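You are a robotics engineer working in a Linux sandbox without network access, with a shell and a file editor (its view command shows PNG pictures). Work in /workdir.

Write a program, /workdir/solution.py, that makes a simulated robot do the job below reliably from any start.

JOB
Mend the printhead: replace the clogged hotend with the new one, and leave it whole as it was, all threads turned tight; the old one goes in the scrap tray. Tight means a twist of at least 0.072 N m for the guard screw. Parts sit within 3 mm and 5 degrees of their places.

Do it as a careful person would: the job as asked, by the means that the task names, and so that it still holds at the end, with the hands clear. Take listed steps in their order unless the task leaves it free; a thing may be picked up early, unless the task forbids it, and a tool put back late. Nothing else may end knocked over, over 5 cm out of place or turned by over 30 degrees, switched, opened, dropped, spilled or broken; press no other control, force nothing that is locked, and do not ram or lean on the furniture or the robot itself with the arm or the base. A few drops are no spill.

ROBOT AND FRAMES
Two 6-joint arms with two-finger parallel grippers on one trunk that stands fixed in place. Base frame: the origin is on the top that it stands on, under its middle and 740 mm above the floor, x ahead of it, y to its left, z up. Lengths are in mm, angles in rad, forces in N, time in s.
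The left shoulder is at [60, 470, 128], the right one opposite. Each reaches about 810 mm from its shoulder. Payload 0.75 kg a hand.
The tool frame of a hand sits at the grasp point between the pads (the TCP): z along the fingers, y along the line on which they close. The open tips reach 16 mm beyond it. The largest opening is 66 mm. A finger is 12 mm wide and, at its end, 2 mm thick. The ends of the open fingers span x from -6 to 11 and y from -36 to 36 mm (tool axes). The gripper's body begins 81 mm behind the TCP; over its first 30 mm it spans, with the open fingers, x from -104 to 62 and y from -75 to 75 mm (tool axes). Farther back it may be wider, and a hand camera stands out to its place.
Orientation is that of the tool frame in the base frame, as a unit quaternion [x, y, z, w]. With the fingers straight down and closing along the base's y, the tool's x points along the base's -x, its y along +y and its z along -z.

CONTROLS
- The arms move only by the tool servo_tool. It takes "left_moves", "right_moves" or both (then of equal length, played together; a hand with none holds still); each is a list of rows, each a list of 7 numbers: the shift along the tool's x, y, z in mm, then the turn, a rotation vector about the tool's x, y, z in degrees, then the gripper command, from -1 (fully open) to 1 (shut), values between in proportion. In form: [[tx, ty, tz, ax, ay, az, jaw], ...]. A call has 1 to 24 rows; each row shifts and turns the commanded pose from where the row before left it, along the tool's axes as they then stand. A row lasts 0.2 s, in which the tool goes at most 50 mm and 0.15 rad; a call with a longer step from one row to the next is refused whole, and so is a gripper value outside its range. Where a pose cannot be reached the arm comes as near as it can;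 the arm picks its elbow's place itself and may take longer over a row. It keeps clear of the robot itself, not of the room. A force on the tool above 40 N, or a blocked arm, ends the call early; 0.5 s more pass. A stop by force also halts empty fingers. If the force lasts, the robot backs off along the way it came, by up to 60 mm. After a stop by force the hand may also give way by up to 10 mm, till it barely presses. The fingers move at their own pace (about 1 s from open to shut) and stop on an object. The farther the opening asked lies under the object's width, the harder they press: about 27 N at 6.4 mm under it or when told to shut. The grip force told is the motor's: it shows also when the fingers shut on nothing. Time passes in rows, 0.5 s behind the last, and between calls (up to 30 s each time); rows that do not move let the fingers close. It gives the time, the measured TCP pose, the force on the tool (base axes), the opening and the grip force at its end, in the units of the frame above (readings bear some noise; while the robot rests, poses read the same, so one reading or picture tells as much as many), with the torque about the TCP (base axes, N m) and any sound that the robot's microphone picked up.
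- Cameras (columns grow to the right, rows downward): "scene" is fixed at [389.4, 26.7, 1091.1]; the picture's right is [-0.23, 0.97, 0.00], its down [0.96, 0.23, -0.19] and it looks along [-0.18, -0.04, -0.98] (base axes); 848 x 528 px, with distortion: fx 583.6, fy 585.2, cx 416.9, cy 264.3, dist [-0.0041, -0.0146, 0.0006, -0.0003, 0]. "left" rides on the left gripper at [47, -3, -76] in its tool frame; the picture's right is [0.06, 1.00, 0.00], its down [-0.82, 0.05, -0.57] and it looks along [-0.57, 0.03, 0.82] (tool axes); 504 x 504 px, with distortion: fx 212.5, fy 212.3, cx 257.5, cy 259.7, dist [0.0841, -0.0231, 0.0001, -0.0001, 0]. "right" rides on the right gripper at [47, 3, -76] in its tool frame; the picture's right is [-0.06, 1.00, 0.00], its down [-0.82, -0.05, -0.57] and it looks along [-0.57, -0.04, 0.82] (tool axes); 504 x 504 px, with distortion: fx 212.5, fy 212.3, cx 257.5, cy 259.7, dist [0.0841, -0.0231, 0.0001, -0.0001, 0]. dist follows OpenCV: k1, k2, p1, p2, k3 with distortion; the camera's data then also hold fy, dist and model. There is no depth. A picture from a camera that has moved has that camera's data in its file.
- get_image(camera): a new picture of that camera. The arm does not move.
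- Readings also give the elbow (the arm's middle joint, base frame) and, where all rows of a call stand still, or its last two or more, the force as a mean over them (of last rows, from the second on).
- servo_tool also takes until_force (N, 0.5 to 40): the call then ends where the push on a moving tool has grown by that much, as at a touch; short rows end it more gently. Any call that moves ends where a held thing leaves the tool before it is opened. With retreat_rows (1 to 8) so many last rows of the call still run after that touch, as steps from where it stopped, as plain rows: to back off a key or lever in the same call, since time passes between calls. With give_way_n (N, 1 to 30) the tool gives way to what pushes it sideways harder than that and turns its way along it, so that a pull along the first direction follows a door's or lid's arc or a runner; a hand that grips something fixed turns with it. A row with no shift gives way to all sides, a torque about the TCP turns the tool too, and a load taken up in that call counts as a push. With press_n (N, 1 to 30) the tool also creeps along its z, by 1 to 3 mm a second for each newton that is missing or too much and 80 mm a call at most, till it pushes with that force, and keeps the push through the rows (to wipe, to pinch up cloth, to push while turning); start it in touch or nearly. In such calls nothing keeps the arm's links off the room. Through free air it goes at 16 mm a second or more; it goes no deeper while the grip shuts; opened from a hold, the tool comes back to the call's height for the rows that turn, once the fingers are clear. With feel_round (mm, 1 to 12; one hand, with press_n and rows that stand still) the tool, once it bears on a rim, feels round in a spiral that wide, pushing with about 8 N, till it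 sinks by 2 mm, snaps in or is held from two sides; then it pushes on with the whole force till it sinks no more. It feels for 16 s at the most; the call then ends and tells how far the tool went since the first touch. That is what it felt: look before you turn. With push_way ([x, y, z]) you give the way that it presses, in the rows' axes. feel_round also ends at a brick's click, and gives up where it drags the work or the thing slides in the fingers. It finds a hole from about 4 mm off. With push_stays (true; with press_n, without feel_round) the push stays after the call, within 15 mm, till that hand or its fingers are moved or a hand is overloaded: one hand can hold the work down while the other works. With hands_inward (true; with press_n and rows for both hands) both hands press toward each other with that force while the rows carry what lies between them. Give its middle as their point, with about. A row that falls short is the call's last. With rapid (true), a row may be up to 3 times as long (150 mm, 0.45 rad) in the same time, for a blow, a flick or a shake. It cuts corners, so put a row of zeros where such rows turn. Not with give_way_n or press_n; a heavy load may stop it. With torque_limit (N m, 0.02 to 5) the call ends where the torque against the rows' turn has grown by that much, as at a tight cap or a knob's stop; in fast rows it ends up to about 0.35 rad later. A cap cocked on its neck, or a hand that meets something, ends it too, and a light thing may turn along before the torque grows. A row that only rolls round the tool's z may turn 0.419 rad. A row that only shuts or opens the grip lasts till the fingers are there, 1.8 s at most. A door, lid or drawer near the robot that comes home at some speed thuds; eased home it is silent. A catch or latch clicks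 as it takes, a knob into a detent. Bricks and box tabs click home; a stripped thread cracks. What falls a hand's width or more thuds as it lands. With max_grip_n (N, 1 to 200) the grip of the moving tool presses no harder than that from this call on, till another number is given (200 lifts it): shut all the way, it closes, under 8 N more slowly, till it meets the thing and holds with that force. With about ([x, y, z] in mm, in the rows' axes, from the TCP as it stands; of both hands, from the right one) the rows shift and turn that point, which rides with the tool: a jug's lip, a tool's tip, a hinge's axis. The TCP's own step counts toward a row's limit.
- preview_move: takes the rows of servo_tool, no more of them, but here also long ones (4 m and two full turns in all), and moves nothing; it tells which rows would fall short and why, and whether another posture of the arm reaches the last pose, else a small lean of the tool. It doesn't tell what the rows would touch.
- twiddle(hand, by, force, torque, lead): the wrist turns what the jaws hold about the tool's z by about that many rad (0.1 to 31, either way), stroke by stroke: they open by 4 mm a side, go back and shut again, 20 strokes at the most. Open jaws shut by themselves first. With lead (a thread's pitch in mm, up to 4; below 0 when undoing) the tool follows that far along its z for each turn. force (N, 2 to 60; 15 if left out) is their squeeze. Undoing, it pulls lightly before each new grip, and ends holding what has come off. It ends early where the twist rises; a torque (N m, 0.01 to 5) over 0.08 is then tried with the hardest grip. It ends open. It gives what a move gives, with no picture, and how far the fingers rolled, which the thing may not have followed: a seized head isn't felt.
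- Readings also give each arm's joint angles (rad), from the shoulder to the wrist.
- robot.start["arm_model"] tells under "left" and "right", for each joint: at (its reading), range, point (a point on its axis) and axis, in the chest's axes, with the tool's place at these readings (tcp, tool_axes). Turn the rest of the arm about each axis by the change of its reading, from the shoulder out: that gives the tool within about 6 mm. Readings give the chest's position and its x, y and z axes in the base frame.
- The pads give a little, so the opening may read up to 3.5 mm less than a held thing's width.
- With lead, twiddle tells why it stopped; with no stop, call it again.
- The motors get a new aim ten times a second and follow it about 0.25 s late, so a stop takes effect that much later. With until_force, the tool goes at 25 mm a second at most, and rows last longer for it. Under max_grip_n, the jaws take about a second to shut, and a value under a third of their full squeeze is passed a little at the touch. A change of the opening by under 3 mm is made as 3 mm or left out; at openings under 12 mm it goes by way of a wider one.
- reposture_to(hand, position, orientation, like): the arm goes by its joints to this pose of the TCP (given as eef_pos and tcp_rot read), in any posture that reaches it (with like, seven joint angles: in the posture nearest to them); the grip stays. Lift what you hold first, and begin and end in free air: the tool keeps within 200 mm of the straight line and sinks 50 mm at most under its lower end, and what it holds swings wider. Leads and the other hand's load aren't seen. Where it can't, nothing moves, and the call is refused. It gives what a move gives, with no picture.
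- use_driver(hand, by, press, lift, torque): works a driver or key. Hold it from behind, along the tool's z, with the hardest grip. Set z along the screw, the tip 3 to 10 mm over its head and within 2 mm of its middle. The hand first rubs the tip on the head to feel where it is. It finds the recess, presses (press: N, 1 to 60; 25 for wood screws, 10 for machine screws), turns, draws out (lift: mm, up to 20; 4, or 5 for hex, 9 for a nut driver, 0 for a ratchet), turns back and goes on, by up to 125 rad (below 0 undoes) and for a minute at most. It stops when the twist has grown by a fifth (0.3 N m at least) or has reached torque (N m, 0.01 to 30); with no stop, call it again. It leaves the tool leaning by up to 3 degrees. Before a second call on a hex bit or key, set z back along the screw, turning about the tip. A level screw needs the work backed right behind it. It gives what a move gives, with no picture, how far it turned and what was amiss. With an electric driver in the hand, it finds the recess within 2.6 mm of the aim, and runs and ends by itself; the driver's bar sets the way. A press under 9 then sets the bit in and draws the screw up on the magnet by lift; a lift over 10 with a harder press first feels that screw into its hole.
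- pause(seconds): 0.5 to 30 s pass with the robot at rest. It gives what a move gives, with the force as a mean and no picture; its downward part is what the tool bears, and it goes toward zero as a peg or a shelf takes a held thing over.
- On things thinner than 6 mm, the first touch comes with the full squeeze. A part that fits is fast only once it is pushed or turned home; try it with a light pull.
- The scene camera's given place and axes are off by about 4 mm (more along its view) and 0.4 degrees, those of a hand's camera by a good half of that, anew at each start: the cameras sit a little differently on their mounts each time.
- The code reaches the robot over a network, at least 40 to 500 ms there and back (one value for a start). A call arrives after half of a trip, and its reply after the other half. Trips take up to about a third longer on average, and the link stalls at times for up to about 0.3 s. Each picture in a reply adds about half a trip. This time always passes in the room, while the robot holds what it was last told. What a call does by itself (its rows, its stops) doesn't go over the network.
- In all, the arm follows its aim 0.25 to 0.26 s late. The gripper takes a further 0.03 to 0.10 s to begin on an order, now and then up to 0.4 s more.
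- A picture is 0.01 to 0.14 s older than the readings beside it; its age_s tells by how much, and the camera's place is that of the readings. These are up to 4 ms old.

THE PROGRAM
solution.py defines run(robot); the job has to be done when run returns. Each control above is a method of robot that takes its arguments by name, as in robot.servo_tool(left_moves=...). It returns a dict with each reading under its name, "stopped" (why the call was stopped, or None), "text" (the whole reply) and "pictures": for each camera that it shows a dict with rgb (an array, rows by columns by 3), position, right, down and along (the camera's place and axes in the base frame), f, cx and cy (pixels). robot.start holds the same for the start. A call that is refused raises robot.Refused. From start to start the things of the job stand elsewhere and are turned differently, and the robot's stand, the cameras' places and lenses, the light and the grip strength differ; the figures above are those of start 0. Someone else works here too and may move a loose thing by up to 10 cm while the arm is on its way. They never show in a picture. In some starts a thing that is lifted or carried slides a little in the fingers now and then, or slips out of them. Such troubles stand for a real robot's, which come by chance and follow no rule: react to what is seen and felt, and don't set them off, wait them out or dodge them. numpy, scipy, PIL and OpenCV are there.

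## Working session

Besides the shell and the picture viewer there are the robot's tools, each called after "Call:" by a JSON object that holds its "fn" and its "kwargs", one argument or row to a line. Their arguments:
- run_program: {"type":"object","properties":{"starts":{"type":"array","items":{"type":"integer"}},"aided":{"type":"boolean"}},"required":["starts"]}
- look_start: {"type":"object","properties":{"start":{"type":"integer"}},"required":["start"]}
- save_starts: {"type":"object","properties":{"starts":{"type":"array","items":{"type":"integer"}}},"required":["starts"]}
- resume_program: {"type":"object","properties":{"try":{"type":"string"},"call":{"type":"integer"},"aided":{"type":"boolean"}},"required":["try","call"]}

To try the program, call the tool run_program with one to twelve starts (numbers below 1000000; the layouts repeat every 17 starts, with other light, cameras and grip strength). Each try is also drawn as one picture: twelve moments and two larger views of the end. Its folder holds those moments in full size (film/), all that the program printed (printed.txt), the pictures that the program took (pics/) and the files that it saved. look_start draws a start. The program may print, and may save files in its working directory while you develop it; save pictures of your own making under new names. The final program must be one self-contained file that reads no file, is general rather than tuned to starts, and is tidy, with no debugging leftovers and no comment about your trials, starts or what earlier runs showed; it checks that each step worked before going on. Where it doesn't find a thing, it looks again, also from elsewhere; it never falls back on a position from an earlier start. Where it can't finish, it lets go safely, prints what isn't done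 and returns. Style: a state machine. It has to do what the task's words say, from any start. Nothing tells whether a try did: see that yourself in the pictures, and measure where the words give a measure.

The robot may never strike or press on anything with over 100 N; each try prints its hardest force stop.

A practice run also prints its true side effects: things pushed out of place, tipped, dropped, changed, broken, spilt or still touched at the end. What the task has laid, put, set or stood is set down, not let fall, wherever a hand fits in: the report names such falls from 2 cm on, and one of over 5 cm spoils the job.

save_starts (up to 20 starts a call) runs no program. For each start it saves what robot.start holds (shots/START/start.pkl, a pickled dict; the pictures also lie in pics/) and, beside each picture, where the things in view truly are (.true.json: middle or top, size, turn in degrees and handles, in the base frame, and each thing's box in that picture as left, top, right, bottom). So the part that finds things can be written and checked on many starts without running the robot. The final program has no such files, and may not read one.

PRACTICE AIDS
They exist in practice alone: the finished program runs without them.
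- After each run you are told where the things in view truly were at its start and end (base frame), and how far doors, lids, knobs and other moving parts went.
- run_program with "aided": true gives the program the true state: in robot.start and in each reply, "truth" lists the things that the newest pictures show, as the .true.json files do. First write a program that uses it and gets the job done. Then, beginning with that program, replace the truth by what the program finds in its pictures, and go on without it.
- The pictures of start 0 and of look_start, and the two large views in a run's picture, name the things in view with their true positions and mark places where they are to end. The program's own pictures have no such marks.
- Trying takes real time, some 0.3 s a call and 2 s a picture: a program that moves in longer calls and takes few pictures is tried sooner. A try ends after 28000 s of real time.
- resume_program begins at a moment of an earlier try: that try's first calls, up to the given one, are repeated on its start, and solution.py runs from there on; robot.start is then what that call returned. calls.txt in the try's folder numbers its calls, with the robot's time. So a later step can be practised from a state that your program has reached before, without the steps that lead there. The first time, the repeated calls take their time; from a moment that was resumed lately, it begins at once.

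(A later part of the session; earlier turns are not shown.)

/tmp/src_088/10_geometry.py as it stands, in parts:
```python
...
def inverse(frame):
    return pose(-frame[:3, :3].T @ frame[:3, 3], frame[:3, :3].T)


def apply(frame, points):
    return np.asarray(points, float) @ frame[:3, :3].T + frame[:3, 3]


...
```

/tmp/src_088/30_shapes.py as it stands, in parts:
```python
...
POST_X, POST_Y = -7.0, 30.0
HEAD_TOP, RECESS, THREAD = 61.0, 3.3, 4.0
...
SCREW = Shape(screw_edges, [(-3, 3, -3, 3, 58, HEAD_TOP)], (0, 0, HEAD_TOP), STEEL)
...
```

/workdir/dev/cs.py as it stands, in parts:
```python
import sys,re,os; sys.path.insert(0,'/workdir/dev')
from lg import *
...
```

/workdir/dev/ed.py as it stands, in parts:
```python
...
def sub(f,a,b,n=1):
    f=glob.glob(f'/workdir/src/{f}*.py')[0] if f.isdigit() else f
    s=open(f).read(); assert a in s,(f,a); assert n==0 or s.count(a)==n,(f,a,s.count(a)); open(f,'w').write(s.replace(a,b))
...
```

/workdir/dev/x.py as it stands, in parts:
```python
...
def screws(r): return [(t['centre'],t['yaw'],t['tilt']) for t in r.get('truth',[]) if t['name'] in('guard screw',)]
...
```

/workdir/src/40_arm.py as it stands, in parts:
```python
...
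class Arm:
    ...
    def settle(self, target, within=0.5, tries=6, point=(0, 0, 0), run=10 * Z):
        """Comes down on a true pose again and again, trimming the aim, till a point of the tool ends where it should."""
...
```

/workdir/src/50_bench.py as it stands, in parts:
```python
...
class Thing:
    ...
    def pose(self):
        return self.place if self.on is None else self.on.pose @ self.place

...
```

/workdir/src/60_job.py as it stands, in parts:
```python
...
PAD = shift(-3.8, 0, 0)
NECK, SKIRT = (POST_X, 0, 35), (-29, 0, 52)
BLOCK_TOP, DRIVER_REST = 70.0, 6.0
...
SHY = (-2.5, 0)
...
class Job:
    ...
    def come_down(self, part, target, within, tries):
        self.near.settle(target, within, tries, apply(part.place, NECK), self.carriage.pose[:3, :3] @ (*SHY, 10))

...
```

```bash
cd /workdir; sed -n 317,660p src/60_job.py
```

```text
        return "done"

    # ---- getting one's bearings

    def rise(self, arm):
        """Lifts the hand out of whatever it is among, leaning the arm back where it is far out, and takes it to its perch."""
        path = [arm.joints(arm.read)]
        while arm.forward(path[-1])[2, 3] < 330:
            _, wrist, tool = arm.links(path[-1])
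            far_out = norm((wrist - arm.shoulder)[:2]) > 260
            path.append(path[-1] - (0, 0.04, 0, 0, 0, 0) if far_out else arm.joints(shift(0, 0, 20) @ tool))
        arm.follow(path, FULL_OPENING)
        self.bench.travel(arm, self.bench.perch(arm), FULL_OPENING)

    def learn_arm(self, arm, views):
        """Looks at the printhead from one pose out of each list of views."""
        chosen = [poses[0] for poses in (self.bench.choose(arm, ([view] for view in options), good=45, least=20) for options in views) if poses]
        if not any(self.bench.travel(arm, view) and arm.calibrate_camera() for view in chosen):
            raise Trouble(f"the {arm.side} camera does not show its fingers")
        for view in chosen:
            self.bench.travel(arm, view)
            doubt = ((14, 0.07), (6, 0.04), (3, 0.015))[min(len(arm.sightings), 2)]
            self.bench.observe(arm, hand=doubt)
        if len(arm.sightings) < 2:
            raise Trouble(f"the {arm.side} camera does not show the printhead")

    def map_room(self):
        """Takes the hands to their perches, and notes where the table is bare. Gives the pictures."""
        bench = self.bench
        perched = [arm for arm in (self.far, self.near)
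                   if bench.travel(arm, bench.perch(arm), None if bench.load(arm) else FULL_OPENING, must=False)]
        pictures = [arm.picture() for arm in perched] + [bench.scene_picture()]
        self.room = Room(pictures)
        return pictures

    def look_round(self):
        """Looks again for all that stands loose on the table.

        A part that has fallen over the printhead, and does not show beside it, is taken to lie on the carriage.
        """
        bench, pictures = self.bench, self.map_room()
        if self.leaflet.place is None:
            bench.spot(self.leaflet, pictures)
        loose = [thing for thing in (self.block, self.driver, self.tray, self.guard, self.duct, self.clamp, self.new, self.old, self.fan)
                 if (thing.on is None or thing.fallen) and (thing is not self.fan or thing.place is not None)]
        missing = [thing for thing in loose if not bench.spot(thing, pictures, None if thing.place is None else 150)]
        for thing in loose:
            if thing.fallen and thing is not self.driver and (np.abs(apply(inverse(self.nest.pose), thing.middle)[:2]) < (72, 55)).all():
                frame = level(thing.pose, 0) if thing is self.new and thing not in missing else self.carriage.pose
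                thing.put(frame, self.carriage, SEATED if thing is self.old else ASKEW)
            elif thing in missing and thing.vague:
                bench.find(thing, must=thing.place is None)

    # ---- taking and laying parts

    def grasp_for(self, arm, piece, frame, hold, least=4):
        """The best grasp of a hold for a piece that lies at frame, or None."""
        ignore = [piece, arm.other] + [self.nest] * int(piece.on is self.carriage)
        grasps = sorted(hold.grasps, key=lambda grasp: (round(1 + (hold.start @ grasp)[2, 2], 3), abs(arm.joints(frame @ grasp)[5]) > 2.2))
        options = ([frame @ grasp, hold.off(frame @ grasp, 45)] for grasp in grasps)
        poses = self.bench.choose(arm, options, 16, least, ignore=ignore, opening=hold.opening, table=False, laden=False)
        return poses and inverse(frame) @ poses[0]

    def way_to_take(self, arms, piece, frame, holds, least):
        """The first hand and hold that get at a piece which lies at frame, or None."""
        return next(((arm, hold) for hold in holds for arm in arms
                     if hold.fits(frame) and self.grasp_for(arm, piece, frame, hold, least) is not None), None)

    def take(self, arm, piece, hold):
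        """Shuts the fingers on a piece, where it sits or lies. They take aim above the table, and above the duct, which tips."""
        bench, seated = self.bench, piece.on is self.carriage
        for other in self.held(arm):
            self.park(other, arm)
        opening = hold.opening + 18 * (seated and piece in (self.old, self.new))
        for _ in range(4):
            grasp = self.grasp_for(arm, piece, piece.pose, hold) if hold.fits(piece.pose) else None
            if grasp is None:
                raise Trouble(f"the {arm.side} hand cannot get at the {piece.name}")
            bench.travel(arm, hold.off(piece.pose @ grasp, 45), opening)
            if not seated:
                piece.widen(ON_TABLE)
            if seated and self.carriage_lifted(arm):
                self.seat_carriage()
            elif seated or bench.sight(arm, piece):
                break
        else:
            raise Trouble(f"the {piece.name} does not stay in one place")
        hover = 0 if seated or not hold.upright else {self.guard: 4, self.duct: 3}.get(piece, 0)
        for _ in range(3):
            arm.move(hold.off(piece.pose @ grasp, 17), 14)
            if not seated:
                piece.loosen((1.5, 1.5, 1, 0.006, 0.006, 0.03))
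            if bench.observe(arm, piece)[piece] < 0.45 and not seated:
                raise Trouble(f"the {piece.name} is gone from under the hand")
            if not seated:
                piece.place[2, 3] += max(0, apply(piece.grounded(piece.pose), piece.shape.mark)[2] - 1.5 - piece.middle[2])
            target = piece.pose @ grasp
            arm.settle(shift(0, 0, hover) @ target, 1.2 if hover else 0.7, 5, (0, 0, TIP), (hold.off(target, 10) - target)[:3, 3])
            if hover and piece is self.guard:
                arm.nudge(-2 * Z, -4 * Z)
            elif hover:
                arm.dip(np.clip(arm.pose[2, 3] - target[2, 3] - 0.3, 0.1, 6), 2)
            if abs(arm.grip(0) - hold.width) < 2.5:
                if seated:
                    hold.grasps = [grasp]
                return self.note_grip(arm, piece, hold)
            arm.grip(opening)
        if not seated:
            piece.loosen(SPOTTED)
        raise Trouble(f"the fingers did not shut on the {piece.name} as they should")

    def note_grip(self, arm, piece, hold):
        piece.put(piece.pose, arm, piece.grip_play * IN_HAND)
        piece.hold, piece.fallen, arm.weight = hold, False, piece.weight

    def held(self, arm):
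        return [thing for thing in self.bench.things if thing.on is arm]

    def fetch(self, taker, piece, wanted):
        """Gets a piece into a hand by one of the wanted holds. If need be, it is first turned over or laid elsewhere."""
        bench, arms = self.bench, (self.near, self.far)

        def suits(frame):
            frame = piece.grounded(frame)
            if not any(hold.fits(frame) for hold in wanted):
                return self.way_to_take(arms, piece, frame, [hold for hold in piece.holds if not hold.fits(hold.end)], 14)
            direct = piece.on is taker or piece.hold.upright
            return self.way_to_take([taker], piece, frame, wanted if direct else piece.holds, 14)

        for _ in range(5):
            if piece.on is None:
                if piece.vague or piece.fallen:
                    bench.visit(piece, least=FAINT if piece is self.old else 0.5)
                holds = [hold for hold in piece.holds if hold.fits(piece.pose)]
                detour = ([taker], holds, 9) if piece.toppled else (arms, holds[:-1], 9)
                ways = (self.way_to_take(able, piece, piece.pose, choice, least)
                        for able, choice, least in (([taker], wanted, 9), detour, ([taker], wanted, 4), (arms, holds, 4)))
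                arm, hold = next(filter(None, ways), (taker, wanted[0]))
                if arm is not taker or hold not in wanted:
                    self.map_room()
                self.take(arm, piece, hold)
                arm.move(shift(0, 0, 35) @ arm.pose, 12)
                self.check_hold(arm, piece)
            holder = piece.on
            if holder is taker and piece.hold in wanted:
                return
            yaws = yaw_of(holder.pose) - yaw_of(piece.hold.end @ inverse(piece.place)) + np.array([0, 45, -45, 90, -90, 135, -135, 180]) * DEG
            self.lay(holder, piece, self.free_spot(holder, piece, (self.nest.middle[0], 0), yaws, suits))
            bench.sight(holder, piece)
            if holder is not taker:
                bench.travel(holder, bench.perch(holder))
        raise Trouble(f"the {piece.name} does not come to lie as it should")

    def check_grip(self, arm, thing):
        if arm.opening < thing.hold.width - 4:
            raise Trouble(f"the {thing.name} has slipped from the fingers")

    def check_hold(self, arm, thing):
        """Makes sure that a thing is still in the fingers, and sees how it lies there now."""
        self.check_grip(arm, thing)
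        if thing in (self.old, self.fan):  # too dark to be told from the fingers
            return
        picture, before, fits = arm.picture(), thing.place, []
        for doubt in (IN_HAND, (5, 5, 5, 0.15, 0.15, 0.15)):
            thing.put(arm.pose @ before, arm, thing.grip_play * doubt)
            share = self.bench.observe(arm, thing, picture=picture)[thing]
            fits.append((share - 0.08 * len(fits), thing.place, thing.doubt))
            if share > 0.7:
                break
        _, thing.place, thing.doubt = max(fits, key=lambda fit: fit[0])

    def raised(self, part):
        """How far a part is above its seat, in line with the posts."""
        return apply(inverse(self.carriage.pose) @ part.pose, NECK)[2] - NECK[2]

    def carriage_lifted(self, arm, *subjects):
        """Tells, by a look, whether the carriage has come up out of its nest."""
        carriage = self.carriage
        carriage.place = level(carriage.place, 0)
        carriage.loosen((0.8, 0.8, 1.5, 0.025, 0.025, 0.015))
        self.bench.observe(arm, *subjects)
        if carriage.place[2, 3] > 1.5 or tilt_of(carriage.place) > 0.025:
            return True
        carriage.place = level(carriage.place, 0)
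        carriage.loosen(JOLTED)
        return False

    def seat_carriage(self):
        """Takes the carriage by its motor, and draws it off the nest's rim so that it sinks back."""
        arm, carriage = self.near, self.carriage
        grasps = [downward((56, 0, 31), yaw) @ shift(0, 0, -TIP) @ PAD for yaw in (0, np.pi)]
        poses = self.bench.choose(arm, ([shift(0, 0, up) @ carriage.pose @ grasp for up in (0, 45)] for grasp in grasps),
                                  ignore=[self.nest], opening=FULL_OPENING, table=False)
        if not poses:
            raise Trouble("the near hand cannot get at the motor")
        grasp = inverse(carriage.pose) @ poses[0]
        self.bench.travel(arm, poses[1], FULL_OPENING)
        if not self.carriage_lifted(arm):
            return
        arm.move(shift(0, 0, 17) @ carriage.pose @ grasp, 14)
        arm.settle(carriage.pose @ grasp, 1.0, 3)
        arm.grip(0)
        held = inverse(carriage.pose) @ arm.pose
        rounds = [shift(radius * np.cos(angle), radius * np.sin(angle), height) for radius, angle, height
                  in zip(np.linspace(4, 0, 17), np.arange(17) * np.pi / 4, np.linspace(7, 0, 17))]
        arm.follow([arm.joints(arm.reading_for(self.nest.pose @ step @ held)) for step in rounds], touch=True)
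        arm.ease()
        arm.grip(FULL_OPENING)
        arm.move(shift(0, 0, 45) @ arm.pose, 12)
        carriage.place = np.eye(4)

    def draw_off(self, part):
        """Lifts a part that the fingers hold off the carriage, swaying it where it catches. If it won't come, lets go."""
        arm, start = self.near, self.near.pose
        posts, axes = apply(self.carriage.pose, (POST_X, 0, 42)), self.carriage.pose[:3, :3]
        height = part.catch + 4.5

        def lag():
            return start[2, 3] + height - arm.pose[2, 3]

        def sway():
            heights = np.minimum(height + np.linspace(-lag(), lag(), 14), height)
            tilts = [3 * DEG * axes @ (np.sin(angle), np.cos(angle), 0) for angle in np.arange(14) * np.pi / 4]
            arm.follow([arm.joints(arm.reading_for(shift(0, 0, up) @ about(posts, pose(turn=tilt)) @ start))
                        for up, tilt in [*zip(heights, tilts), *[(height, 0 * Z)] * 2]], touch=True)

        while height < part.meets + 9:
            if not part.catch or height > part.catch + 5:
                arm.move(shift(0, 0, height) @ start, 2.5, touch=True)
            for _ in range(3):
                if part.catch and lag() > 2.3:
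                    sway()
            lifted = (lag() > 2.3 or height > part.meets + 4) and self.carriage_lifted(arm, part)
            if lifted and self.raised(part) < part.catch + 5:
                arm.move(shift(0, 0, 1) @ start, 3, touch=True)
                self.let_go(arm, part, self.carriage.pose, self.carriage)
                return False
            height += 2.5 if lag() > 2.3 else 4.5
        arm.move(shift(0, 0, part.lift) @ start, 8)
        self.check_hold(arm, part)
        return True

    def remove(self, part, hold=None):
        """Takes a part off the carriage, with a fresh grip as often as it binds."""
        for _ in range(6):
            if part.on is not self.carriage:
                return
            self.take(self.near, part, hold or part.holds[0])
            self.draw_off(part)
        if part.on is self.carriage:
            raise Trouble(f"the {part.name} does not come off")

    def clear_printhead(self):
        """Takes away what has fallen beside the printhead, where it is in the hand's way."""
        for part in (self.fan, self.duct, self.clamp):
            if part.fallen and part.place is not None and norm((part.middle - self.nest.middle)[:2]) < 110:
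                self.fetch(self.near, part, part.holds[:1])
                self.park(part, self.near)

    def let_go(self, arm, piece, frame, on=None):
        arm.weight = 0.0
        arm.ease()
        arm.grip(piece.hold.opening)
        piece.put(frame, on, SEATED if on is self.carriage else ON_TABLE)
        piece.fallen = not piece.hold.upright
        arm.move(piece.hold.off(arm.pose, 45), 12)

    def lay(self, arm, piece, frame):
        """Sets a piece down at a pose, feeling for the ground."""
        def aim(height):
            return shift(0, 0, height) @ frame @ inverse(piece.place)

        self.bench.travel(arm, aim(45))
        self.check_hold(arm, piece)
        arm.move(aim(7), 13)
        for height in (-1, -3.5, -6):
            self.check_grip(arm, piece)
            before = arm.pose[2, 3]
            arm.move(aim(height), 2.5, touch=True)
            if arm.pose[2, 3] - aim(height)[2, 3] > 1.8 or before - arm.pose[2, 3] < 0.7:
                break
        if arm.pose[2, 3] - aim(0)[2, 3] > 8:
            raise Trouble(f"something is in the way under the {piece.name}")
        self.let_go(arm, piece, shift(0, 0, frame[2, 3] - piece.hold.end[2, 3]) @ piece.grounded(piece.pose))

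    def free_spot(self, arm, piece, towards, yaws, suits=lambda frame: True):
        """A place on the bare table, as near to a point as may be, for the piece that a hand holds."""
        hold, tool = piece.hold, inverse(piece.place)
        fingers = np.array([(0, side * (hold.opening / 2 + 8), TIP) for side in (1, -1)])
        footprint = np.vstack([piece.shape.points, apply(tool, fingers)])
        lie = shift(*-apply(hold.end @ tool, (0, 0, TIP))[:2]) @ hold.end
        waiting = [thing.middle[:2] for thing in (self.new, self.old) if thing.on is None]
        cells = grid(np.arange(-150, 450, 15), np.arange(-420, 421, 15))
        cells = cells[self.room(cells) > 14]

        def options():
            for cell in cells[np.argsort(np.linalg.norm(cells - towards, axis=1))][:500 if hold.upright else None]:
                for yaw in yaws:
                    frame = flat(*cell, yaw) @ lie
                    points = apply(frame, footprint)
                    if self.room(points).min() > 13 and all(np.linalg.norm(points[:, :2] - other, axis=1).min() > 75 for other in waiting):
                        poses = [frame @ tool, shift(0, 0, 50) @ frame @ tool, hold.off(frame @ tool, 45)]
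                        if all(map(arm.reaches, poses)) and suits(frame):
                            yield poses

        poses = self.bench.choose(arm, options(), 26, 8, opening=hold.opening, table=False)
        if not poses:
            raise Trouble(f"no room on the table for the {piece.name}")
        return poses[0] @ piece.place

    def park(self, piece, arm):
        """Lays the piece that a hand holds on the table, on that hand's side of the printhead."""
        if piece.on is arm:
            side = unit(arm.shoulder[:2] - self.nest.middle[:2])
            yaws = yaw_of(self.nest.pose) + np.array([0, 45, -45, 90, -90] + [135, -135, 180] * (not piece.hold.upright)) * DEG
            self.lay(arm, piece, self.free_spot(arm, piece, apply(self.nest.pose, GUARD.mark)[:2] + 130 * side, yaws))
            self.bench.sight(arm, piece)

    def in_tray(self, hotend):
        ends = apply(inverse(self.tray.pose) @ hotend.pose, [(-62, 0, 23), (-2, 0, 23)])
        return (np.abs(ends[:, :2]) < (62, 52)).all()

    def place_in_tray(self):
        """Brings the clogged hotend over the tray, wherever that now stands, and gives the pose for it there."""
        bench, far, old = self.bench, self.far, self.old
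        for _ in range(4):
            frames = (self.tray.pose @ flat(x, y, yaw * DEG, 4) @ old.lies[0] @ shift(3)
                      for x, y in ((0, 0), (12, 0), (-12, 0), (0, 8), (0, -8)) for yaw in range(0, 360, 30))
            options = sorted(([shift(0, 0, up) @ frame @ inverse(old.place) for up in (0, 70)] for frame in frames),
                             key=lambda poses: abs(far.joints(poses[0])[5]) // 0.9)
            poses = bench.choose(far, options, opening=old.hold.opening, ignore=[self.tray], table=False)
            if not poses:
                raise Trouble("no way into the scrap tray")
            bench.travel(far, poses[1])
            self.tray.widen(ON_TABLE)
            if bench.sight(far, self.tray):
                return poses[0] @ old.place
        raise Trouble("the scrap tray does not stay in one place")

    # ---- putting parts in

    def install(self, part):
        """Takes a part from the table, or off again if it sits askew, and lowers it onto its seat."""
        arm = self.near
```

```bash
cd /workdir; sed -n 656,870p src/60_job.py; cat dev/x_peck.py | sed -n '/def lands/,$p'
```

```text
    # ---- putting parts in

    def install(self, part):
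        """Takes a part from the table, or off again if it sits askew, and lowers it onto its seat."""
        arm = self.near
        self.remove(part)
        self.fetch(arm, part, part.holds[:1])
        self.bench.travel(arm, self.above_seat(part, part.lift + 6))
        self.check_hold(arm, part)
        if part is self.guard:
            self.land_guard()
        else:
            self.land(part)
        self.let_go(arm, part, self.carriage.pose, self.carriage)
        self.check_seated(part)

    def above_seat(self, part, height, offset=SHY):
        """The hand's pose that has a part so high over its seat."""
        return self.carriage.pose @ shift(*offset, height) @ inverse(part.place)

    def come_down(self, part, target, within, tries):
        self.near.settle(target, within, tries, apply(part.place, NECK), self.carriage.pose[:3, :3] @ (*SHY, 10))

    def land(self, part):
        """Tries for the seat a few times. If the part has turned in the fingers meanwhile, lays it down for a fresh grip."""
        self.near.move(self.above_seat(part, part.meets + 7), 10)
        for offset in np.subtract(RETRY_OFFSETS, (0.4 * (part is self.new), 0)):
            self.check_hold(self.near, part)
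            if part is self.new and apply(inverse(part.place), (3.8, 0, -20))[0] > CLEAR_OF_POSTS:
                break
            self.come_down(part, self.above_seat(part, part.meets + 2, offset), 0.5, 4)
            if self.lower(part) < part.guided and (part is self.new or tilt_of(part.pose) < 5 * DEG):
                return
            self.near.move(self.above_seat(part, part.meets + 4, offset), 4)
        self.near.move(self.above_seat(part, part.lift), 8)
        self.map_room()
        self.park(part, self.near)
        raise Trouble(f"the {part.name} does not find its seat")

    def screw_misses(self):
        """How far, by a look, the screws in the guard are off their posts: first the one under the camera."""
        guard, into = self.guard, inverse(self.carriage.pose)
        side = int(np.sign((inverse(self.near.pose) @ guard.pose)[0, 1]))
        guard.loosen((0.4, 0.4, 0.4, 0.008, 0.008, 0.008))
        screws = self.screws[::side]
        for screw in screws:
            proud = max(0, THREAD - (into @ guard.pose @ screw.seat)[2, 3])
            screw.put(shift(0, 0, proud) @ guard.pose @ screw.seat, guard, (1.3, 1.3, 0.1, 0.002, 0.002, 0.002))
        shares = self.bench.observe(self.near, guard, *screws)
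        into = inverse(self.carriage.pose)
        misses = np.array([apply(into, screw.middle)[:2] - screw.seat[:2, 3] for screw in screws])
        misses[[shares[screw] < 0.45 for screw in screws]] = 9
        return misses - np.multiply(HEAD_GLEAM, (1, side))

    def screws_in_posts(self):
        first, second = self.screw_misses()
        return norm(first) < 1.25 and norm(second - first) < 1.6

    def land_guard(self):
        """Gets the screws into their posts, and then the guard over the fan.

        The guard is let go for the last few millimetres, as it sinks straighter than the arm does.
        """
        arm, guard = self.near, self.guard
        for side in (1, -1) * 4:
            if self.raised(guard) > guard.meets:
                self.aim_screws()
                arm.grip(guard.hold.opening)
                guard.put(shift(0, 0, 2) @ self.carriage.pose, self.carriage, (1, 1, 2, 0.04, 0.04, 0.015))
                self.bench.observe(arm, guard)
            caught = self.screws_in_posts()
            if caught and self.guard_gap() < 2:
                return
            if guard.on is not arm:
                arm.settle(guard.pose @ guard.hold.grasps[0], 0.7, 5, (0, 0, TIP))
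                arm.grip(0)
                self.note_grip(arm, guard, guard.hold)
                self.check_hold(arm, guard)
            if caught:
                self.land_skirt(side)
            else:
                arm.dip(self.raised(guard) - guard.meets - 5, 6)
        raise Trouble("the fan guard does not find its seat")

    def aim_screws(self):
        """The screws hang loosely in the guard, so it is they that are brought over the posts."""
        arm, guard, carriage = self.near, self.guard, self.carriage
        arm.move(shift(0, 0, max(0, guard.meets + 9 - self.raised(guard))) @ arm.pose, 3)
        arm.move(self.above_seat(guard, guard.lift, (-26, 0)), 10)
        carriage.loosen(JOLTED)
        self.check_hold(arm, guard)
        arm.move(self.above_seat(guard, guard.meets + 10), 10)
        self.come_down(guard, self.above_seat(guard, guard.meets + 5, (0, 0)), 1.0, 3)
        aims = []
        for attempt in range(15):
            self.check_grip(arm, guard)
            misses = self.screw_misses()
            if np.abs(misses).max() > 6:
                raise Trouble("a screw does not hang in the guard")
            askew = np.sign(guard.place[0, 1]) * (misses[0, 0] - misses[1, 0])
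            low = self.raised(guard) < guard.meets + 4
            if low and norm(misses.mean(0)) + max(0, abs(askew) / 2 - 0.2) < 0.22 + 0.035 * attempt:
                return
            now = inverse(carriage.pose) @ guard.pose
            place = apply(now, (POST_X, 0, HEAD_TOP))[:2] - (POST_X, 0) - misses.mean(0)
            aims.append([*place, yaw_of(now) + 0.7 * askew / (2 * POST_Y)])
            x, y, yaw = np.mean(aims[-5:], 0)
            aim = carriage.pose @ shift(x, y, guard.meets + 2.8) @ about(NECK, spin(Z, yaw))
            self.come_down(guard, aim @ inverse(guard.place), 0.35, 6)
        raise Trouble("the screws do not come to hang over their posts")

    def land_skirt(self, side):
        """Dips a corner of the guard's skirt beside the loose fan, draws it against the fan, and lowers the rest."""
        arm, guard = self.near, self.guard
        corner, axis = np.array([1, side, 0]), unit(np.array([-0.6 * side, 1, 0]))
        for height, out, dip in ((5.4, 1.5, 0), (5.0, 1.5, 5), (4.8, -1.5, 5), (2.5, -1.5, 1), (-1, 0, 0)):
            tilted = shift(*(out * corner + height * Z)) @ about(SKIRT, spin(axis, dip * DEG))
            arm.move(self.carriage.pose @ tilted @ inverse(guard.place), 2.5, touch=True)
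        self.check_hold(arm, guard)

    def guard_gap(self):
        """How far the guard's highest corner is above its seat."""
        return apply(inverse(self.carriage.pose) @ self.guard.pose, grid((-50, -8), (-21, 21), [0]))[:, 2].max()

    def lower(self, part):
        """Lowers a part from just above its guides for as long as it sinks. Gives how high it is left.

        The hotend comes down a little short of its place, and slides on till its groove drops over the saddle.
        """
        arm, height = self.near, part.meets
        arm.nudge(-2.5 * Z, -5.5 * Z)
        for _ in range(4):
            if part is self.new and self.raised(part) > 4:
                arm.nudge(0.7 * self.carriage.pose[:3, 0])
        for _ in range(3):
            if part is not self.new:
                arm.feel(3, 5)
            self.check_hold(arm, part)
            height, before = self.raised(part), height
            if height < 1 or before - height < 1.5:
                break
            if part is self.new:
                arm.nudge(*np.linspace(0, -(height + 1) * Z, 3)[1:])
        return height

    def check_seated(self, part):
        for _ in range(3):
            part.put(self.carriage.pose, self.carriage, (1, 1, 2.5, 0.03, 0.03, 0.02))
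            if not self.carriage_lifted(self.near, part):
                break
            view = self.near.pose
            self.seat_carriage()
            self.bench.travel(self.near, view)
        share = self.bench.observe(self.near, part)[part]
        gap, tilt = (3.0, 5) if part in (self.new, self.clamp, self.fan) else (1.8, 2.2)
        if share < 0.55 or self.raised(part) > gap or tilt_of(part.place) > tilt * DEG:
            raise Trouble(f"the {part.name} does not sit right")
        part.put(self.carriage.pose, self.carriage, SEATED)

    # ---- the electric driver

    def work_screws(self, wanted):
        if any(screw.state != wanted for screw in self.screws):
            self.take_driver()
            self.set_bar(wanted == "tight")
            for screw in sorted(self.screws, key=lambda screw: norm(screw.middle - self.far.shoulder)):
                if screw.state != wanted:
                    self.turn_screw(screw, wanted)
        if self.driver.on is not None or self.driver.fallen or self.bar[1] != self.bar_as_found:
            self.take_driver()
            self.set_bar(self.bar_as_found)
            self.stow_driver()
        self.inspect_guard()
        for screw in self.screws:
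            if screw.state != wanted:
                raise Trouble(f"the {screw.name} is not {wanted} yet")

    def over(self, screw, height, turn=0.0):
        """The driver's pose with its tip so high over a screw's head."""
        point = screw.middle + Z * height
        return flat(*point[:2], self.far.heading(point) - np.pi / 2 + turn, point[2])

    def read_bar(self, picture):
        """Sees toward which side the bar's red end points, and whether it sticks out."""
        frame = inverse(picture.camera) @ self.driver.pose
        bars = list(itertools.product((1, -1), (False, True)))
        nudged = [frame @ shift(x, 0, z) for x in (0, -1, 1) for z in (0, -1, 1)]
        self.bar = max(bars, key=lambda bar: contrast(picture, bar_shape(*bar), nudged, 1.6).max())

    def face_driver(self, hold):
        """Brings the far hand before one of the two black pads of the driver's square body."""
        bench, far, driver = self.bench, self.far, self.driver
        if driver.vague:
            driver.put(self.block.pose @ shift(0, 0, DRIVER_REST), doubt=SPOTTED)
        for _ in range(4):
            ways = [way for way in (driver.pose, driver.pose @ spin(Z, np.pi)) if far.reaches(way @ shift(0, 0, BLOCK_TOP + 24) @ hold)]
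            ways.sort(key=lambda way: -way[:2, 1] @ (driver.middle - far.shoulder)[:2])
            options = ([way @ hold @ shift(0, 0, -back) for back in (0, 75)] for way in ways)
            poses = bench.choose(far, options, 8, 0, ignore=[driver], opening=FULL_OPENING)
            if not poses:
                raise Trouble("the far hand cannot get at the driver")
            driver.put(poses[0] @ inverse(hold), doubt=(5, 5, 2, 0.03, 0.03, 0.08))
            bench.travel(far, poses[1], FULL_OPENING)
            if bench.sight(far, driver):
                picture = far.picture()
                pad = picture.pixels(apply(driver.pose, grid([0], [-21], (140, 158, 176))))
                if np.median(sample(picture.log, pad) @ GREEN) < 0.3:
                    return
                driver.put(driver.pose @ spin(Z, np.pi / 2))
        raise Trouble("the driver does not stay in one place")

    def take_driver(self):
        bench, far, driver = self.bench, self.far, self.driver
        if driver.on is far and driver.hold.upright:
            return
def lands(j, n):
    arm, g = j.near, j.guard
    for k in range(n):
        j.land_guard(); st = state(j); T('L', k, fmt(st))
        if g.on is not arm:
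            arm.settle(g.pose @ g.hold.grasps[0], 0.7, 5, (0, 0, TIP)); arm.grip(0); j.note_grip(arm, g, g.hold)
        j.draw_off(g)
```

```bash
cd /workdir; cat src/40_arm.py
```

```text
# --------------------------------------------------------------------------- the arms

UPPER_ARM, ELBOW_OFFSET, FOREARM, HAND = np.hypot(60, 300), np.arctan2(60, 300), 300.0, 199.8
FULL_OPENING = 66.0
HAND_BALLS = [(0, 0, -96, 35), (45, 0, -90, 28), (-45, 0, -100, 28), (-76, 0, -108, 30), (0, 0, -135, 38), (0, 0, -170, 35)]
JOINT_SAG = np.array([0, -0.012, -0.011, 0, -0.002, 0])
JOINT_PLAY = np.array([0.004, 0.0105, 0.008, 0.003, 0.0025, 0.006])
JOINT_STIFFNESS = np.array([240.0, 240.0, 240.0, 75.0, 75.0, 15.0]) * 1000


def jaw_for(opening):
    return float(np.clip(1 - 2 * opening / FULL_OPENING, -1, 1))


def path_between(start, end, step, turn_step=0.11):
    """Evenly spaced poses along the straight way from start to end, end included."""
    turn = turn_of(inverse(start) @ end)
    count = int(max(1, np.ceil(norm(end[:3, 3] - start[:3, 3]) / step), np.ceil(norm(turn) / turn_step)))
    return [pose(start[:3, 3] + (end[:3, 3] - start[:3, 3]) * share, (start @ pose(turn=turn * share))[:3, :3])
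            for share in np.arange(1, count + 1) / count]


class Arm:
    """One arm: its kinematics, what its readings are off by, and moves to true poses."""

    def __init__(self, robot, side):
        self.robot, self.side = robot, side
        model = robot.start["arm_model"][side]
        self.shoulder = np.array(model["point"][1]) + robot.start["chest position"]
        self.sense = np.sign(model["axis"][0][2])
        self.limits = np.delete(model["range"], 2, 0)
        self.note(robot.start)
        self.command = self.read.copy()
        self.jaw = jaw_for(self.opening)
        self.mount = inverse(self.read) @ Picture(robot.start["pictures"][side]).camera
        self.other = None
        self.errors = np.zeros(12)
        self.stand_doubt = np.array([4, 4, 2, 0.003, 0.003, 0.003])
        self.sightings = []
        self.slack = np.zeros(6)
        self.slack_pose = self.read
        self.weight = 0.0
        self.lag = np.c_[JOINT_SAG, JOINT_PLAY]
        self.way, self.trim = np.zeros(6), np.zeros(3)
        self.lag_doubt = np.tile(np.diag([0.004, 0.002]) ** 2, (6, 1, 1))

    # ---- kinematics

    def links(self, q):
        """The elbow's and the wrist's place and the tool's pose at joint angles q."""
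        base = spin(Z, self.sense * q[0])[:3, :3]
        elbow = self.shoulder + base @ [np.sin(q[1] + ELBOW_OFFSET), 0, np.cos(q[1] + ELBOW_OFFSET)] * UPPER_ARM
        forearm = base @ spin(Y, q[1] + q[2])[:3, :3]
        wrist = elbow + forearm[:, 2] * FOREARM
        turn = forearm @ (spin(Z, self.sense * q[3]) @ spin(Y, q[4]) @ spin(Z, self.sense * q[5]))[:3, :3]
        return elbow, wrist, pose(wrist + turn[:, 2] * HAND, turn)

    def forward(self, q):
        return self.links(q)[2]

    def slopes(self, q, point=(0, 0, 0)):
        """How a point of the tool moves with each joint."""
        return np.column_stack([apply(self.forward(q + nudge) - self.forward(q), point) for nudge in np.eye(6) * 1e-4]) * 1e4

    def joints(self, tool):
        """Joint angles for a tool pose, elbow up; stretched out toward it if it is too far."""
        wrist = tool[:3, 3] - tool[:3, 2] * HAND - self.shoulder
        heading = np.arctan2(wrist[1], wrist[0])
        bend = np.arccos(np.clip((wrist @ wrist - UPPER_ARM ** 2 - FOREARM ** 2) / (2 * UPPER_ARM * FOREARM), -1, 1))
        lean = np.arctan2(norm(wrist[:2]), wrist[2]) - np.arctan2(FOREARM * np.sin(bend), UPPER_ARM + FOREARM * np.cos(bend))
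        rest = (spin(Z, heading) @ spin(Y, lean + bend))[:3, :3].T @ tool[:3, :3]
        return np.array([self.sense * heading, lean - ELBOW_OFFSET, bend + ELBOW_OFFSET,
                         self.sense * np.arctan2(rest[1, 2], rest[0, 2]), np.arccos(np.clip(rest[2, 2], -1, 1)),
                         self.sense * np.arctan2(rest[2, 1], -rest[2, 0])])

    def heading(self, point):
        return np.arctan2(point[1] - self.shoulder[1], point[0] - self.shoulder[0])

    def reaches(self, tool):
        """Whether the arm gets to a true pose with room to spare in all joints, and without a straight wrist."""
        q = self.joints(tool)
        read = q - self.errors[:6]
        return bool((read > self.limits[:, 0] + 0.04).all() and (read < self.limits[:, 1] - 0.04).all()
                    and q[2] > ELBOW_OFFSET + 0.42 and q[4] > 0.25 and abs(q[3]) < 1.7)

    def balls(self, q, opening=None):
        """The fingers (ten balls), the hand and the forearm at joint angles q, as rows of x, y, z and radius."""
        half = (self.opening if opening is None else opening) / 2
        pairs = np.array([(2.5, half + 2, 10, 6), (2, half + 6, -8, 12), (0, half + 12, -35, 17), (0, half + 14, -62, 22),
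                          (0, 50, -96, 28)])
        hand = np.vstack([pairs, pairs * (1, -1, 1, 1), HAND_BALLS])
        elbow, wrist, tool = self.links(q)
        return np.vstack([np.c_[apply(tool, hand[:, :3]), hand[:, 3]], np.c_[np.linspace(wrist, elbow, 7), np.full(7, 36)]])

    def trunk_balls(self, q):
        """The arm's foot and its upper arm, likewise."""
        foot = np.c_[self.shoulder - [(0, 0, 75), (0, 0, 10)], [80, 100]]
        return np.vstack([foot, np.c_[np.linspace(self.shoulder, self.links(q)[0], 7), np.full(7, 36)]])

    # ---- from readings to true poses and back

    def note(self, reply):
        """Takes in the readings of a reply. The joints tell the hand's turn more steadily than its quaternion does."""
        self.reply = reply
        self.read = pose(reply[self.side + "_eef_pos"], self.forward(np.delete(reply[self.side + "_joint angles"], 2))[:3, :3])
        self.opening = reply[self.side + "_opening"]
        self.heard = reply.get("heard") or ""

    def call(self, control, **arguments):
        reply = control(**arguments)
        self.note(reply)
        self.other.note(reply)

    def modelled(self, read, errors):
        return from_twist(errors[6:]) @ self.forward(self.joints(read) + errors[:6])

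    def true(self, read=None):
        """The true pose at a reading: joint and base errors, and near the last sighting what these left over."""
        read = self.read if read is None else read
        apart = twist_of(inverse(self.slack_pose) @ read)
        nearness = np.exp(-(norm(apart[:3]) / 120) ** 2 - (norm(apart[3:]) / 0.8) ** 2)
        return self.modelled(read, self.errors) @ from_twist(self.slack * nearness)

    @property
    def pose(self):
        return self.true()

    def reading_for(self, target):
        read = target
        for _ in range(5):
            read = read @ inverse(self.true(read)) @ target
        return read

    def sighted(self, tool, covariance):
        """Takes in that the tool was seen to be truly at this pose."""
        whiten = np.linalg.inv(np.linalg.cholesky(covariance + np.diag([0.6] * 3 + [0.003] * 3) ** 2))
        others = [s for s in self.sightings if norm(twist_of(inverse(s[0]) @ self.read) * (1, 1, 1, 100, 100, 100)) > 20]
        self.sightings = others[-24:] + [(self.read, tool, whiten)]
        sigma = np.r_[0.008, 0.012, 0.015, 0.05, 0.05, 0.05, self.stand_doubt]

        def misses(errors):
            return np.concatenate([w @ twist_of(inverse(self.modelled(r, errors)) @ t) for r, t, w in self.sightings]
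                                  + [errors / sigma])

        for _ in range(2 if len(self.sightings) < 3 else 1):
            miss = misses(self.errors)
            slopes = np.column_stack([misses(self.errors + nudge) - miss for nudge in np.diag(sigma * 1e-3)]) * 1e3
            self.errors = self.errors - np.linalg.lstsq(slopes, miss, rcond=None)[0] * sigma
        self.slack = twist_of(inverse(self.modelled(self.read, self.errors)) @ tool)
        self.slack_pose = self.read

    def anchor(self):
        """Moves the frame of the sightings onto the arm's own stand, and gives that change."""
        change = inverse(level(from_twist(self.errors[6:]), 0))
        self.sightings = [(read, change @ tool, whiten) for read, tool, whiten in self.sightings]
        self.errors[6:] = twist_of(change @ from_twist(self.errors[6:]))
        return change

    # ---- the hand's camera

    def picture(self, blank=True):
        self.call(self.robot.pause, seconds=0.5)
        picture = Picture(self.robot.get_image(camera=self.side)["pictures"][self.side])
        picture.camera = self.pose @ self.mount
        if blank:
            blank_fingers(picture, self.mount, self.opening)
        return picture

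    def facing(self, point, turn, tilt, distance, aside=14):
        """The pose from which the camera sees a point aside of the fingers' way. The angles are in degrees."""
        tool = leaning((0, 0, 0), self.heading(point) + turn * DEG, tilt * DEG)
        return shift(*(point - apply(tool, self.mount[:3, 3] + distance * spin(Y, -aside * DEG)[:3, 2]))) @ tool

    def calibrate_camera(self):
        """Finds where the camera truly sits on the hand from the outline of the fingers."""
        picture, fingers, given = self.picture(blank=False), finger_shape(self.opening), self.mount

        def mount(x):
            return shift(*x[:3]) @ given @ pose(turn=x[3:])

        steps = np.arange(-8, 8.1, 1)
        places = grid(steps, steps, steps)
        scores = contrast(picture, fingers, [inverse(given) @ shift(*-place) for place in places], 0.9)
        fit = Fit(picture, lambda x: [(fingers, inverse(mount(x)))], [3, 3, 3, 0.003, 0.003, 0.003], (3, 2, 1.5),
                  np.r_[places[scores.argmax()], 0, 0, 0])
        if fit.share[0] > 0.8:
            self.mount = mount(fit.x)
        return fit.share[0] > 0.8

    # ---- moving
    # A joint trails its command by a sag and, with the way that it last turned, by its play: both are learnt.

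    def send(self, commands, opening=None, **options):
        """Plays commanded poses, a row each or more where they lie far apart."""
        if opening is not None:
            self.jaw = jaw_for(opening)
        commands = [part for start, end in zip([self.command] + commands, commands) for part in path_between(start, end, 48, 0.14)]
        for first in range(0, len(commands), 24):
            rows, command = [], self.command
            for following in commands[first:first + 24]:
                step, command = twist_of(inverse(command) @ following), following
                rows.append([*map(float, step[:3]), *map(float, step[3:] / DEG), self.jaw])
            self.call(self.robot.servo_tool, **{self.side + "_moves": rows}, **options)
            self.command = command
            short = [f"the {key}" for key in self.reply if "out of reach" in key]
            why = self.reply["stopped"] or "".join(short)
            if why:
                self.hold()
                raise Trouble(why)

    def hold(self):
        """Commands the pose that the arm is in outright, where it is not known what the commanded pose has become."""
        self.command = self.aim(self.joints(self.read))
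        with contextlib.suppress(self.robot.Refused):
            self.call(self.robot.reposture_to, hand=self.side, position=self.command[:3, 3].tolist(),
                      orientation=Rotation.from_matrix(self.command[:3, :3]).as_quat().tolist(),
                      like=self.reply[self.side + "_joint angles"])

    def bend(self, q, weight=None):
        """How far the joints yield to a weight in the hand."""
        return self.slopes(q)[2] * (self.weight if weight is None else weight) / JOINT_STIFFNESS

    def aim(self, q, way=0):
        """The command that brings the joints to q, turning the given ways."""
        return self.forward(q + self.lag[:, 0] + way * self.lag[:, 1] + self.bend(q))

    def follow(self, path, opening=None, touch=False, **options):
        """Leads the joints through a list of angles. With touch, things may be in the way, and nothing is learnt."""
        at = self.joints(self.read)
        leg, commands = np.zeros(6), []
        for q in path:
            step = np.where(np.abs(q - at) > 0.0012, q - at, 0)
            leg, at = np.where(leg * step < 0, step, leg + step), at + step
            commands.append(self.aim(at, np.sign(leg)))
        self.send(commands, opening, **options)
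        self.way = np.sign(leg)
        if not touch:
            self.learn_lag(self.way * (np.abs(leg) > 0.004))

    def move(self, target, step=25.0, **options):
        """Goes straight to a true pose, by so many mm a row."""
        self.follow([self.joints(tool) for tool in path_between(self.read, self.reading_for(target), step)], **options)

    def learn_lag(self, way):
        gap = wrap(self.joints(self.command) - self.joints(self.read)) - self.bend(self.joints(self.read))
        for joint, (lag, doubt) in enumerate(zip(self.lag, self.lag_doubt)):
            shares = np.array([1, way[joint]])
            miss = gap[joint] - lag @ shares
            if not way[joint]:
                miss = np.sign(miss) * max(0, abs(miss) - lag[1] - 0.002)
            if miss:
                doubt += np.diag([0.0006 ** 2 + (abs(miss) > 0.009) * miss ** 2, 0.0002 ** 2])
                gain = doubt @ shares / (shares @ doubt @ shares + 0.0016 ** 2)
                lag += gain * miss
                doubt -= np.outer(gain, shares @ doubt)
        self.lag[:, 1] = np.clip(self.lag[:, 1], 0.5 * JOINT_PLAY, 1.8 * JOINT_PLAY)
        self.trim = np.zeros(3)

    def approach(self, target, run):
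        """Comes to a true pose from the end of run, with a run-up in every joint, so that their friction acts the same each time."""
        wanted = self.reading_for(target)
        goal, above = self.joints(wanted), self.joints(shift(*run) @ wanted)
        along = unit(run) @ self.slopes(goal)
        way = np.sign(np.select([np.abs(above - goal) > 0.002, np.abs(along) > 20], [above - goal, along], (1, 1, 1, -1, 1, 1)))
        back = goal + way * np.maximum(np.abs(above - goal), 0.012)
        self.follow([back, back, (goal + above) / 2, goal], touch=True)

    def settle(self, target, within=0.5, tries=6, point=(0, 0, 0), run=10 * Z):
        """Comes down on a true pose again and again, trimming the aim, till a point of the tool ends where it should."""
        for attempt in range(tries):
            self.approach(shift(*self.trim) @ target, run)
            miss = apply(target, point) - apply(self.pose, point)
            if norm(miss * (1, 1, 0.5)) < within:
                break
            self.trim = np.clip(self.trim + miss * max(0.45, 0.8 - 0.2 * attempt), -4, (4, 4, 9))

    def nudge(self, *offsets):
        """Shifts the command by each offset in turn, which leaves every joint's friction as it is."""
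        self.send([shift(*offset) @ self.command for offset in offsets])

    def dip(self, depth, rows=1):
        """Lowers the hand by its shoulder alone, with the other joints slack, so that none of them slips and shifts it aside."""
        turn = -depth / self.slopes(self.joints(self.read))[2, 1] * np.eye(6)[1]
        start = self.joints(self.command) + (np.sign(turn) - self.way) * self.lag[:, 1]
        self.send([self.forward(q) for q in np.linspace(start, start + turn, rows + 1)[1:]])
        self.way = np.sign(turn)

    def feel(self, width, force):
        """Feels round on a rim for the way in, and pushes home."""
        self.call(self.robot.servo_tool, **{self.side + "_moves": [[0] * 6 + [self.jaw]] * 2}, press_n=force, feel_round=width)
        self.hold()

    def press(self, forces):
        """Pushes straight down with one force after the other, and keeps the hand upright and over its place."""
        home = self.read.copy()
        lead = wrap(self.joints(self.command) - self.joints(home))
        give = self.bend(self.joints(home), -1)
        for force in forces:
            goal = self.joints(shift(0, 0, self.read[2, 3] - home[2, 3]) @ home)
            lead += 0.7 * (goal - self.joints(self.read))
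            self.send([self.forward(goal + lead + give * force)])
            yield force

    def ease(self):
        """Takes the push out of the command, so that the hand stays where it is when it lets go."""
        q = self.joints(self.read)
        lead = wrap(self.joints(self.command) - self.joints(self.aim(q)))
        self.send([self.aim(q, np.clip(lead / self.lag[:, 1], -0.8, 0.8))])

    def grip(self, opening, **options):
        self.send([self.command] * 2, opening, **options)
        return self.opening
```

```bash
cd /workdir; cat > /tmp/e1.py <<'EOF'
import sys; sys.path.insert(0,'/workdir/dev')
from ed import *
sub('60','NECK, SKIRT = (POST_X, 0, 35), (-29, 0, 52)','NECK, SKIRT, SCREW_TIPS = (POST_X, 0, 35), (-29, 0, 52), (POST_X, 0, 47)')
sub('60','''    def come_down(self, part, target, within, tries):
        self.near.settle(target, within, tries, apply(part.place, NECK), self.carriage.pose[:3, :3] @ (*SHY, 10))
''','''    def come_down(self, part, target, within, tries):
        point = SCREW_TIPS if part is self.guard else NECK
        self.near.settle(target, within, tries, apply(part.place, point), self.carriage.pose[:3, :3] @ (*SHY, 10))
''')
sub('60','''        screws = self.screws[::side]
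        for screw in screws:
            proud = max(0, THREAD - (into @ guard.pose @ screw.seat)[2, 3])
''','''        screws, points = self.screws[::side], []
        for screw in screws:
            proud = max(0, THREAD - (into @ guard.pose @ screw.seat)[2, 3])
            points.append(SCREW.mark if proud else SCREW_TIPS * Z)
''')
sub('60','''        misses = np.array([apply(into, screw.middle)[:2] - screw.seat[:2, 3] for screw in screws])
''','''        misses = np.array([apply(into @ screw.pose, point)[:2] - screw.seat[:2, 3] for screw, point in zip(screws, points)])
''')
sub('60','place = apply(now, (POST_X, 0, HEAD_TOP))[:2]','place = apply(now, SCREW_TIPS)[:2]')
sub('60','self.come_down(guard, aim @ inverse(guard.place), 0.35, 6)','self.come_down(guard, aim @ inverse(guard.place), 0.4, 12)')
sub('40','max(0.45, 0.8 - 0.2 * attempt)','max(0.3, 0.8 - 0.2 * attempt)')
EOF
python3 /tmp/e1.py; grep -n "def middle" -A3 src/50_bench.py; grep -n "^SCREW\|HEAD_TOP" src/30_shapes.py; grep -n "^X, Y, Z" src/10_geometry.py; python3 dev/lint.py; awk 'length>130 {print FILENAME": "FNR": "length}' src/*.py; dev/mk.sh "harness(robot, lambda j: lands(j, 5), resume=('089_start53',220), limit=330)" dev/x_peck.py
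```

```text
36:    def middle(self):
37-        return apply(self.pose, self.shape.mark)
38-
39-    @property
8:HEAD_TOP, RECESS, THREAD = 61.0, 3.3, 4.0
81:    return [outline(circle(0, 0, 4.05, 20), HEAD_TOP - 1.3, HEAD_TOP - 1.3, eye, STEEL)]
140:SCREW = Shape(screw_edges, [(-3, 3, -3, 3, 58, HEAD_TOP)], (0, 0, HEAD_TOP), STEEL)
11:X, Y, Z = np.eye(3)
undefined set()
unused []
attrs set()
lines 2491 long>130 15
src/30_shapes.py: 100: 138
src/40_arm.py: 199: 131
src/40_arm.py: 262: 133
src/60_job.py: 108: 132
src/60_job.py: 209: 149
src/60_job.py: 218: 135
src/60_job.py: 333: 144
src/60_job.py: 360: 137
src/60_job.py: 364: 137
src/60_job.py: 375: 139
src/60_job.py: 463: 142
src/60_job.py: 617: 139
src/60_job.py: 853: 136
src/60_job.py: 903: 137
src/60_job.py: 951: 153
```

Call:
{"fn": "resume_program", "kwargs": {
  "try": "089_start53",
  "call": 220,
  "aided": true
}}

```text
start 53: the program ran to its end; ended at 777 s after 331 calls; force stops 0; side effects: ph guard is still touched; picture: runs/095_start53/film.png
truly, at the start (base frame, mm): new hotend middle [41.0, -123.0, 11.0], turned -133.0 degrees; fan duct middle [162.0, 70.0, 29.0], turned -90.0 degrees; small fan middle [159.0, 70.0, 49.0], turned -90.0 degrees; fan guard middle [162.0, 70.0, 53.0], turned -90.0 degrees; clogged hotend middle [156.0, 70.0, 23.0], turned -90.0 degrees; scrap tray top [68.0, -275.0, 4.0], turned -90.0 degrees; electric cross screwdriver middle [247.0, -191.0, 159.0], turned -111.0 degrees; cross screwdriver middle [276.0, -113.0, 101.0], turned -111.0 degrees; way bar (green end pushed in: it drives in; red: o middle [252.0, -193.0, 108.0], slid to -5.0 (shut -5.0, open 5.0); tool block middle [261.0, -151.0, 35.0], turned -111.0 degrees; leaflet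 middle [482.0, 96.0, 133.0], turned -84.0 degrees; printhead carriage middle [188.0, 70.0, 30.0], turned -90.0 degrees; scrap tray middle [68.0, -275.0, 13.0], turned -90.0 degrees; screw block middle [48.0, 240.0, 7.0], turned -90.0 degrees
truly, at the end (base frame, mm): new hotend middle [41.0, -123.0, 11.0], turned -133.0 degrees; neck clamp middle [181.0, 70.0, 35.0], turned -90.0 degrees; fan duct middle [161.0, 70.0, 29.0], turned -90.0 degrees; small fan middle [158.0, 70.0, 49.0], turned -90.0 degrees; fan guard middle [161.0, 69.0, 63.0], turned -90.0 degrees; guard screw middle [181.0, 100.0, 63.0], turned -39.0 degrees; guard screw middle [181.0, 40.0, 63.0], turned 36.0 degrees; clogged hotend middle [156.0, 70.0, 23.0], turned -90.0 degrees; scrap tray top [68.0, -275.0, 4.0], turned -90.0 degrees; printhead carriage middle [188.0, 70.0, 30.0], turned -90.0 degrees; electric cross screwdriver middle [244.0, -189.0, 159.0], turned -114.0 degrees; screw block middle [48.0, 240.0, 7.0], turned -90.0 degrees; cross screwdriver middle [276.0, -113.0, 101.0], turned -111.0 degrees; tool block middle [261.0, -151.0, 35.0], turned -111.0 degrees; electric cross screwdriver shaft middle [246.0, -190.0, 55.0], turned to 13119.3 degrees (shut 0.0, open 360.0); leaflet middle [482.0, 96.0, 133.0], turned -84.0 degrees
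truly, parts that move: way bar (green end pushed in: it drives in; red: o slides from -5 (shut) to 5 (open) mm: -5 at the start, -5 to -5 on the way, -5 at the end; electric cross screwdriver shaft turns from 0 (shut) to 360 (open) degrees: 13119.3 at the start, 13119.3 to 13119.3 on the way, 13119.3 at the end
stopped
t 776.6 calls 551
```

```bash
cd /workdir; cat dev/gl.sh; dev/gl.sh 095 | cut -c1-170 | head -70; for f in 30_shapes:100 40_arm:199 40_arm:262 60_job:108 60_job:209 60_job:218 60_job:333 60_job:360 60_job:364 60_job:375 60_job:463 60_job:617 60_job:853 60_job:903 60_job:951; do sed -n "${f#*:}p" src/${f%:*}.py; done | head -3
```

```text
#!/bin/bash
for r in "$@"; do for d in /workdir/runs/$r*; do echo -n "$(basename $d): "; awk '/> land_guard|=== guard_on/{on=1} /=== tighten/{on=0} on' $d/trace.txt | grep -E "screw_misses|screws_in_posts|aim_screws|land_skirt|guard_gap|^L|##" | sed -E 's/.*aim_screws.*/A/; s/.*land_skirt.*/S/; s/.*screws_in_posts True/T/; s/.*screws_in_posts False/F/; s/.*screw_misses (\[\[.*\]\]) h ([-0-9.]+).*/\1@\2/; s/.*guard_gap ([-0-9.]+).*/g\1/; s/.*##.*/#/; s/^L.*/L\n/; s/ //g' | awk '{ if ($0 ~ /^\[\[/) {split($0,a,"@"); if (a[2]>6.8) {last=$0; n++} else {printf "%s(n%d) >%s ", last, n, $0; last=""; n=0} } else if ($0=="") print ""; else printf "%s ", $0}' | sed -E 's/\[\[/(/g; s/\]\]/)/g; s/\],\[/|/g; s/\(n0\) //g' | cut -c1-330; echo; done; done
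095_start53: A (0.2,-0.1|0.2,0.2)@9.2(n4) >(0.3,-1.0|0.3,-1.4)@0.2 T g0.4 L 
A (-0.1,0.2|0.4,0.6)@9.7(n11) >(0.4,-0.0|0.1,-1.5)@2.3 T g3.7 S >(0.3,-0.5|0.1,-1.3)@1.6 T g3.4 S >(-0.3,0.3|0.0,0.0)@-0.5 T g-0.1 L 
A (0.0,-0.4|0.4,0.1)@9.7(n3) >(-0.3,0.4|-0.1,-1.1)@-0.0 T g0.3 L 
A (0.2,-0.2|-0.2,0.3)@9.3(n4) >(-0.0,-0.2|0.3,-1.4)@0.3 T g0.4 L 
A # # 

        return [silhouette((*sorted((side * 12, side * length)), -5, 5, 98, 106), 0.5, eye, colour, 1.5) for side, length, colour in ends]
        commands = [part for start, end in zip([self.command] + commands, commands) for part in path_between(start, end, 48, 0.14)]
        """Comes to a true pose from the end of run, with a run-up in every joint, so that their friction acts the same each time."""
```

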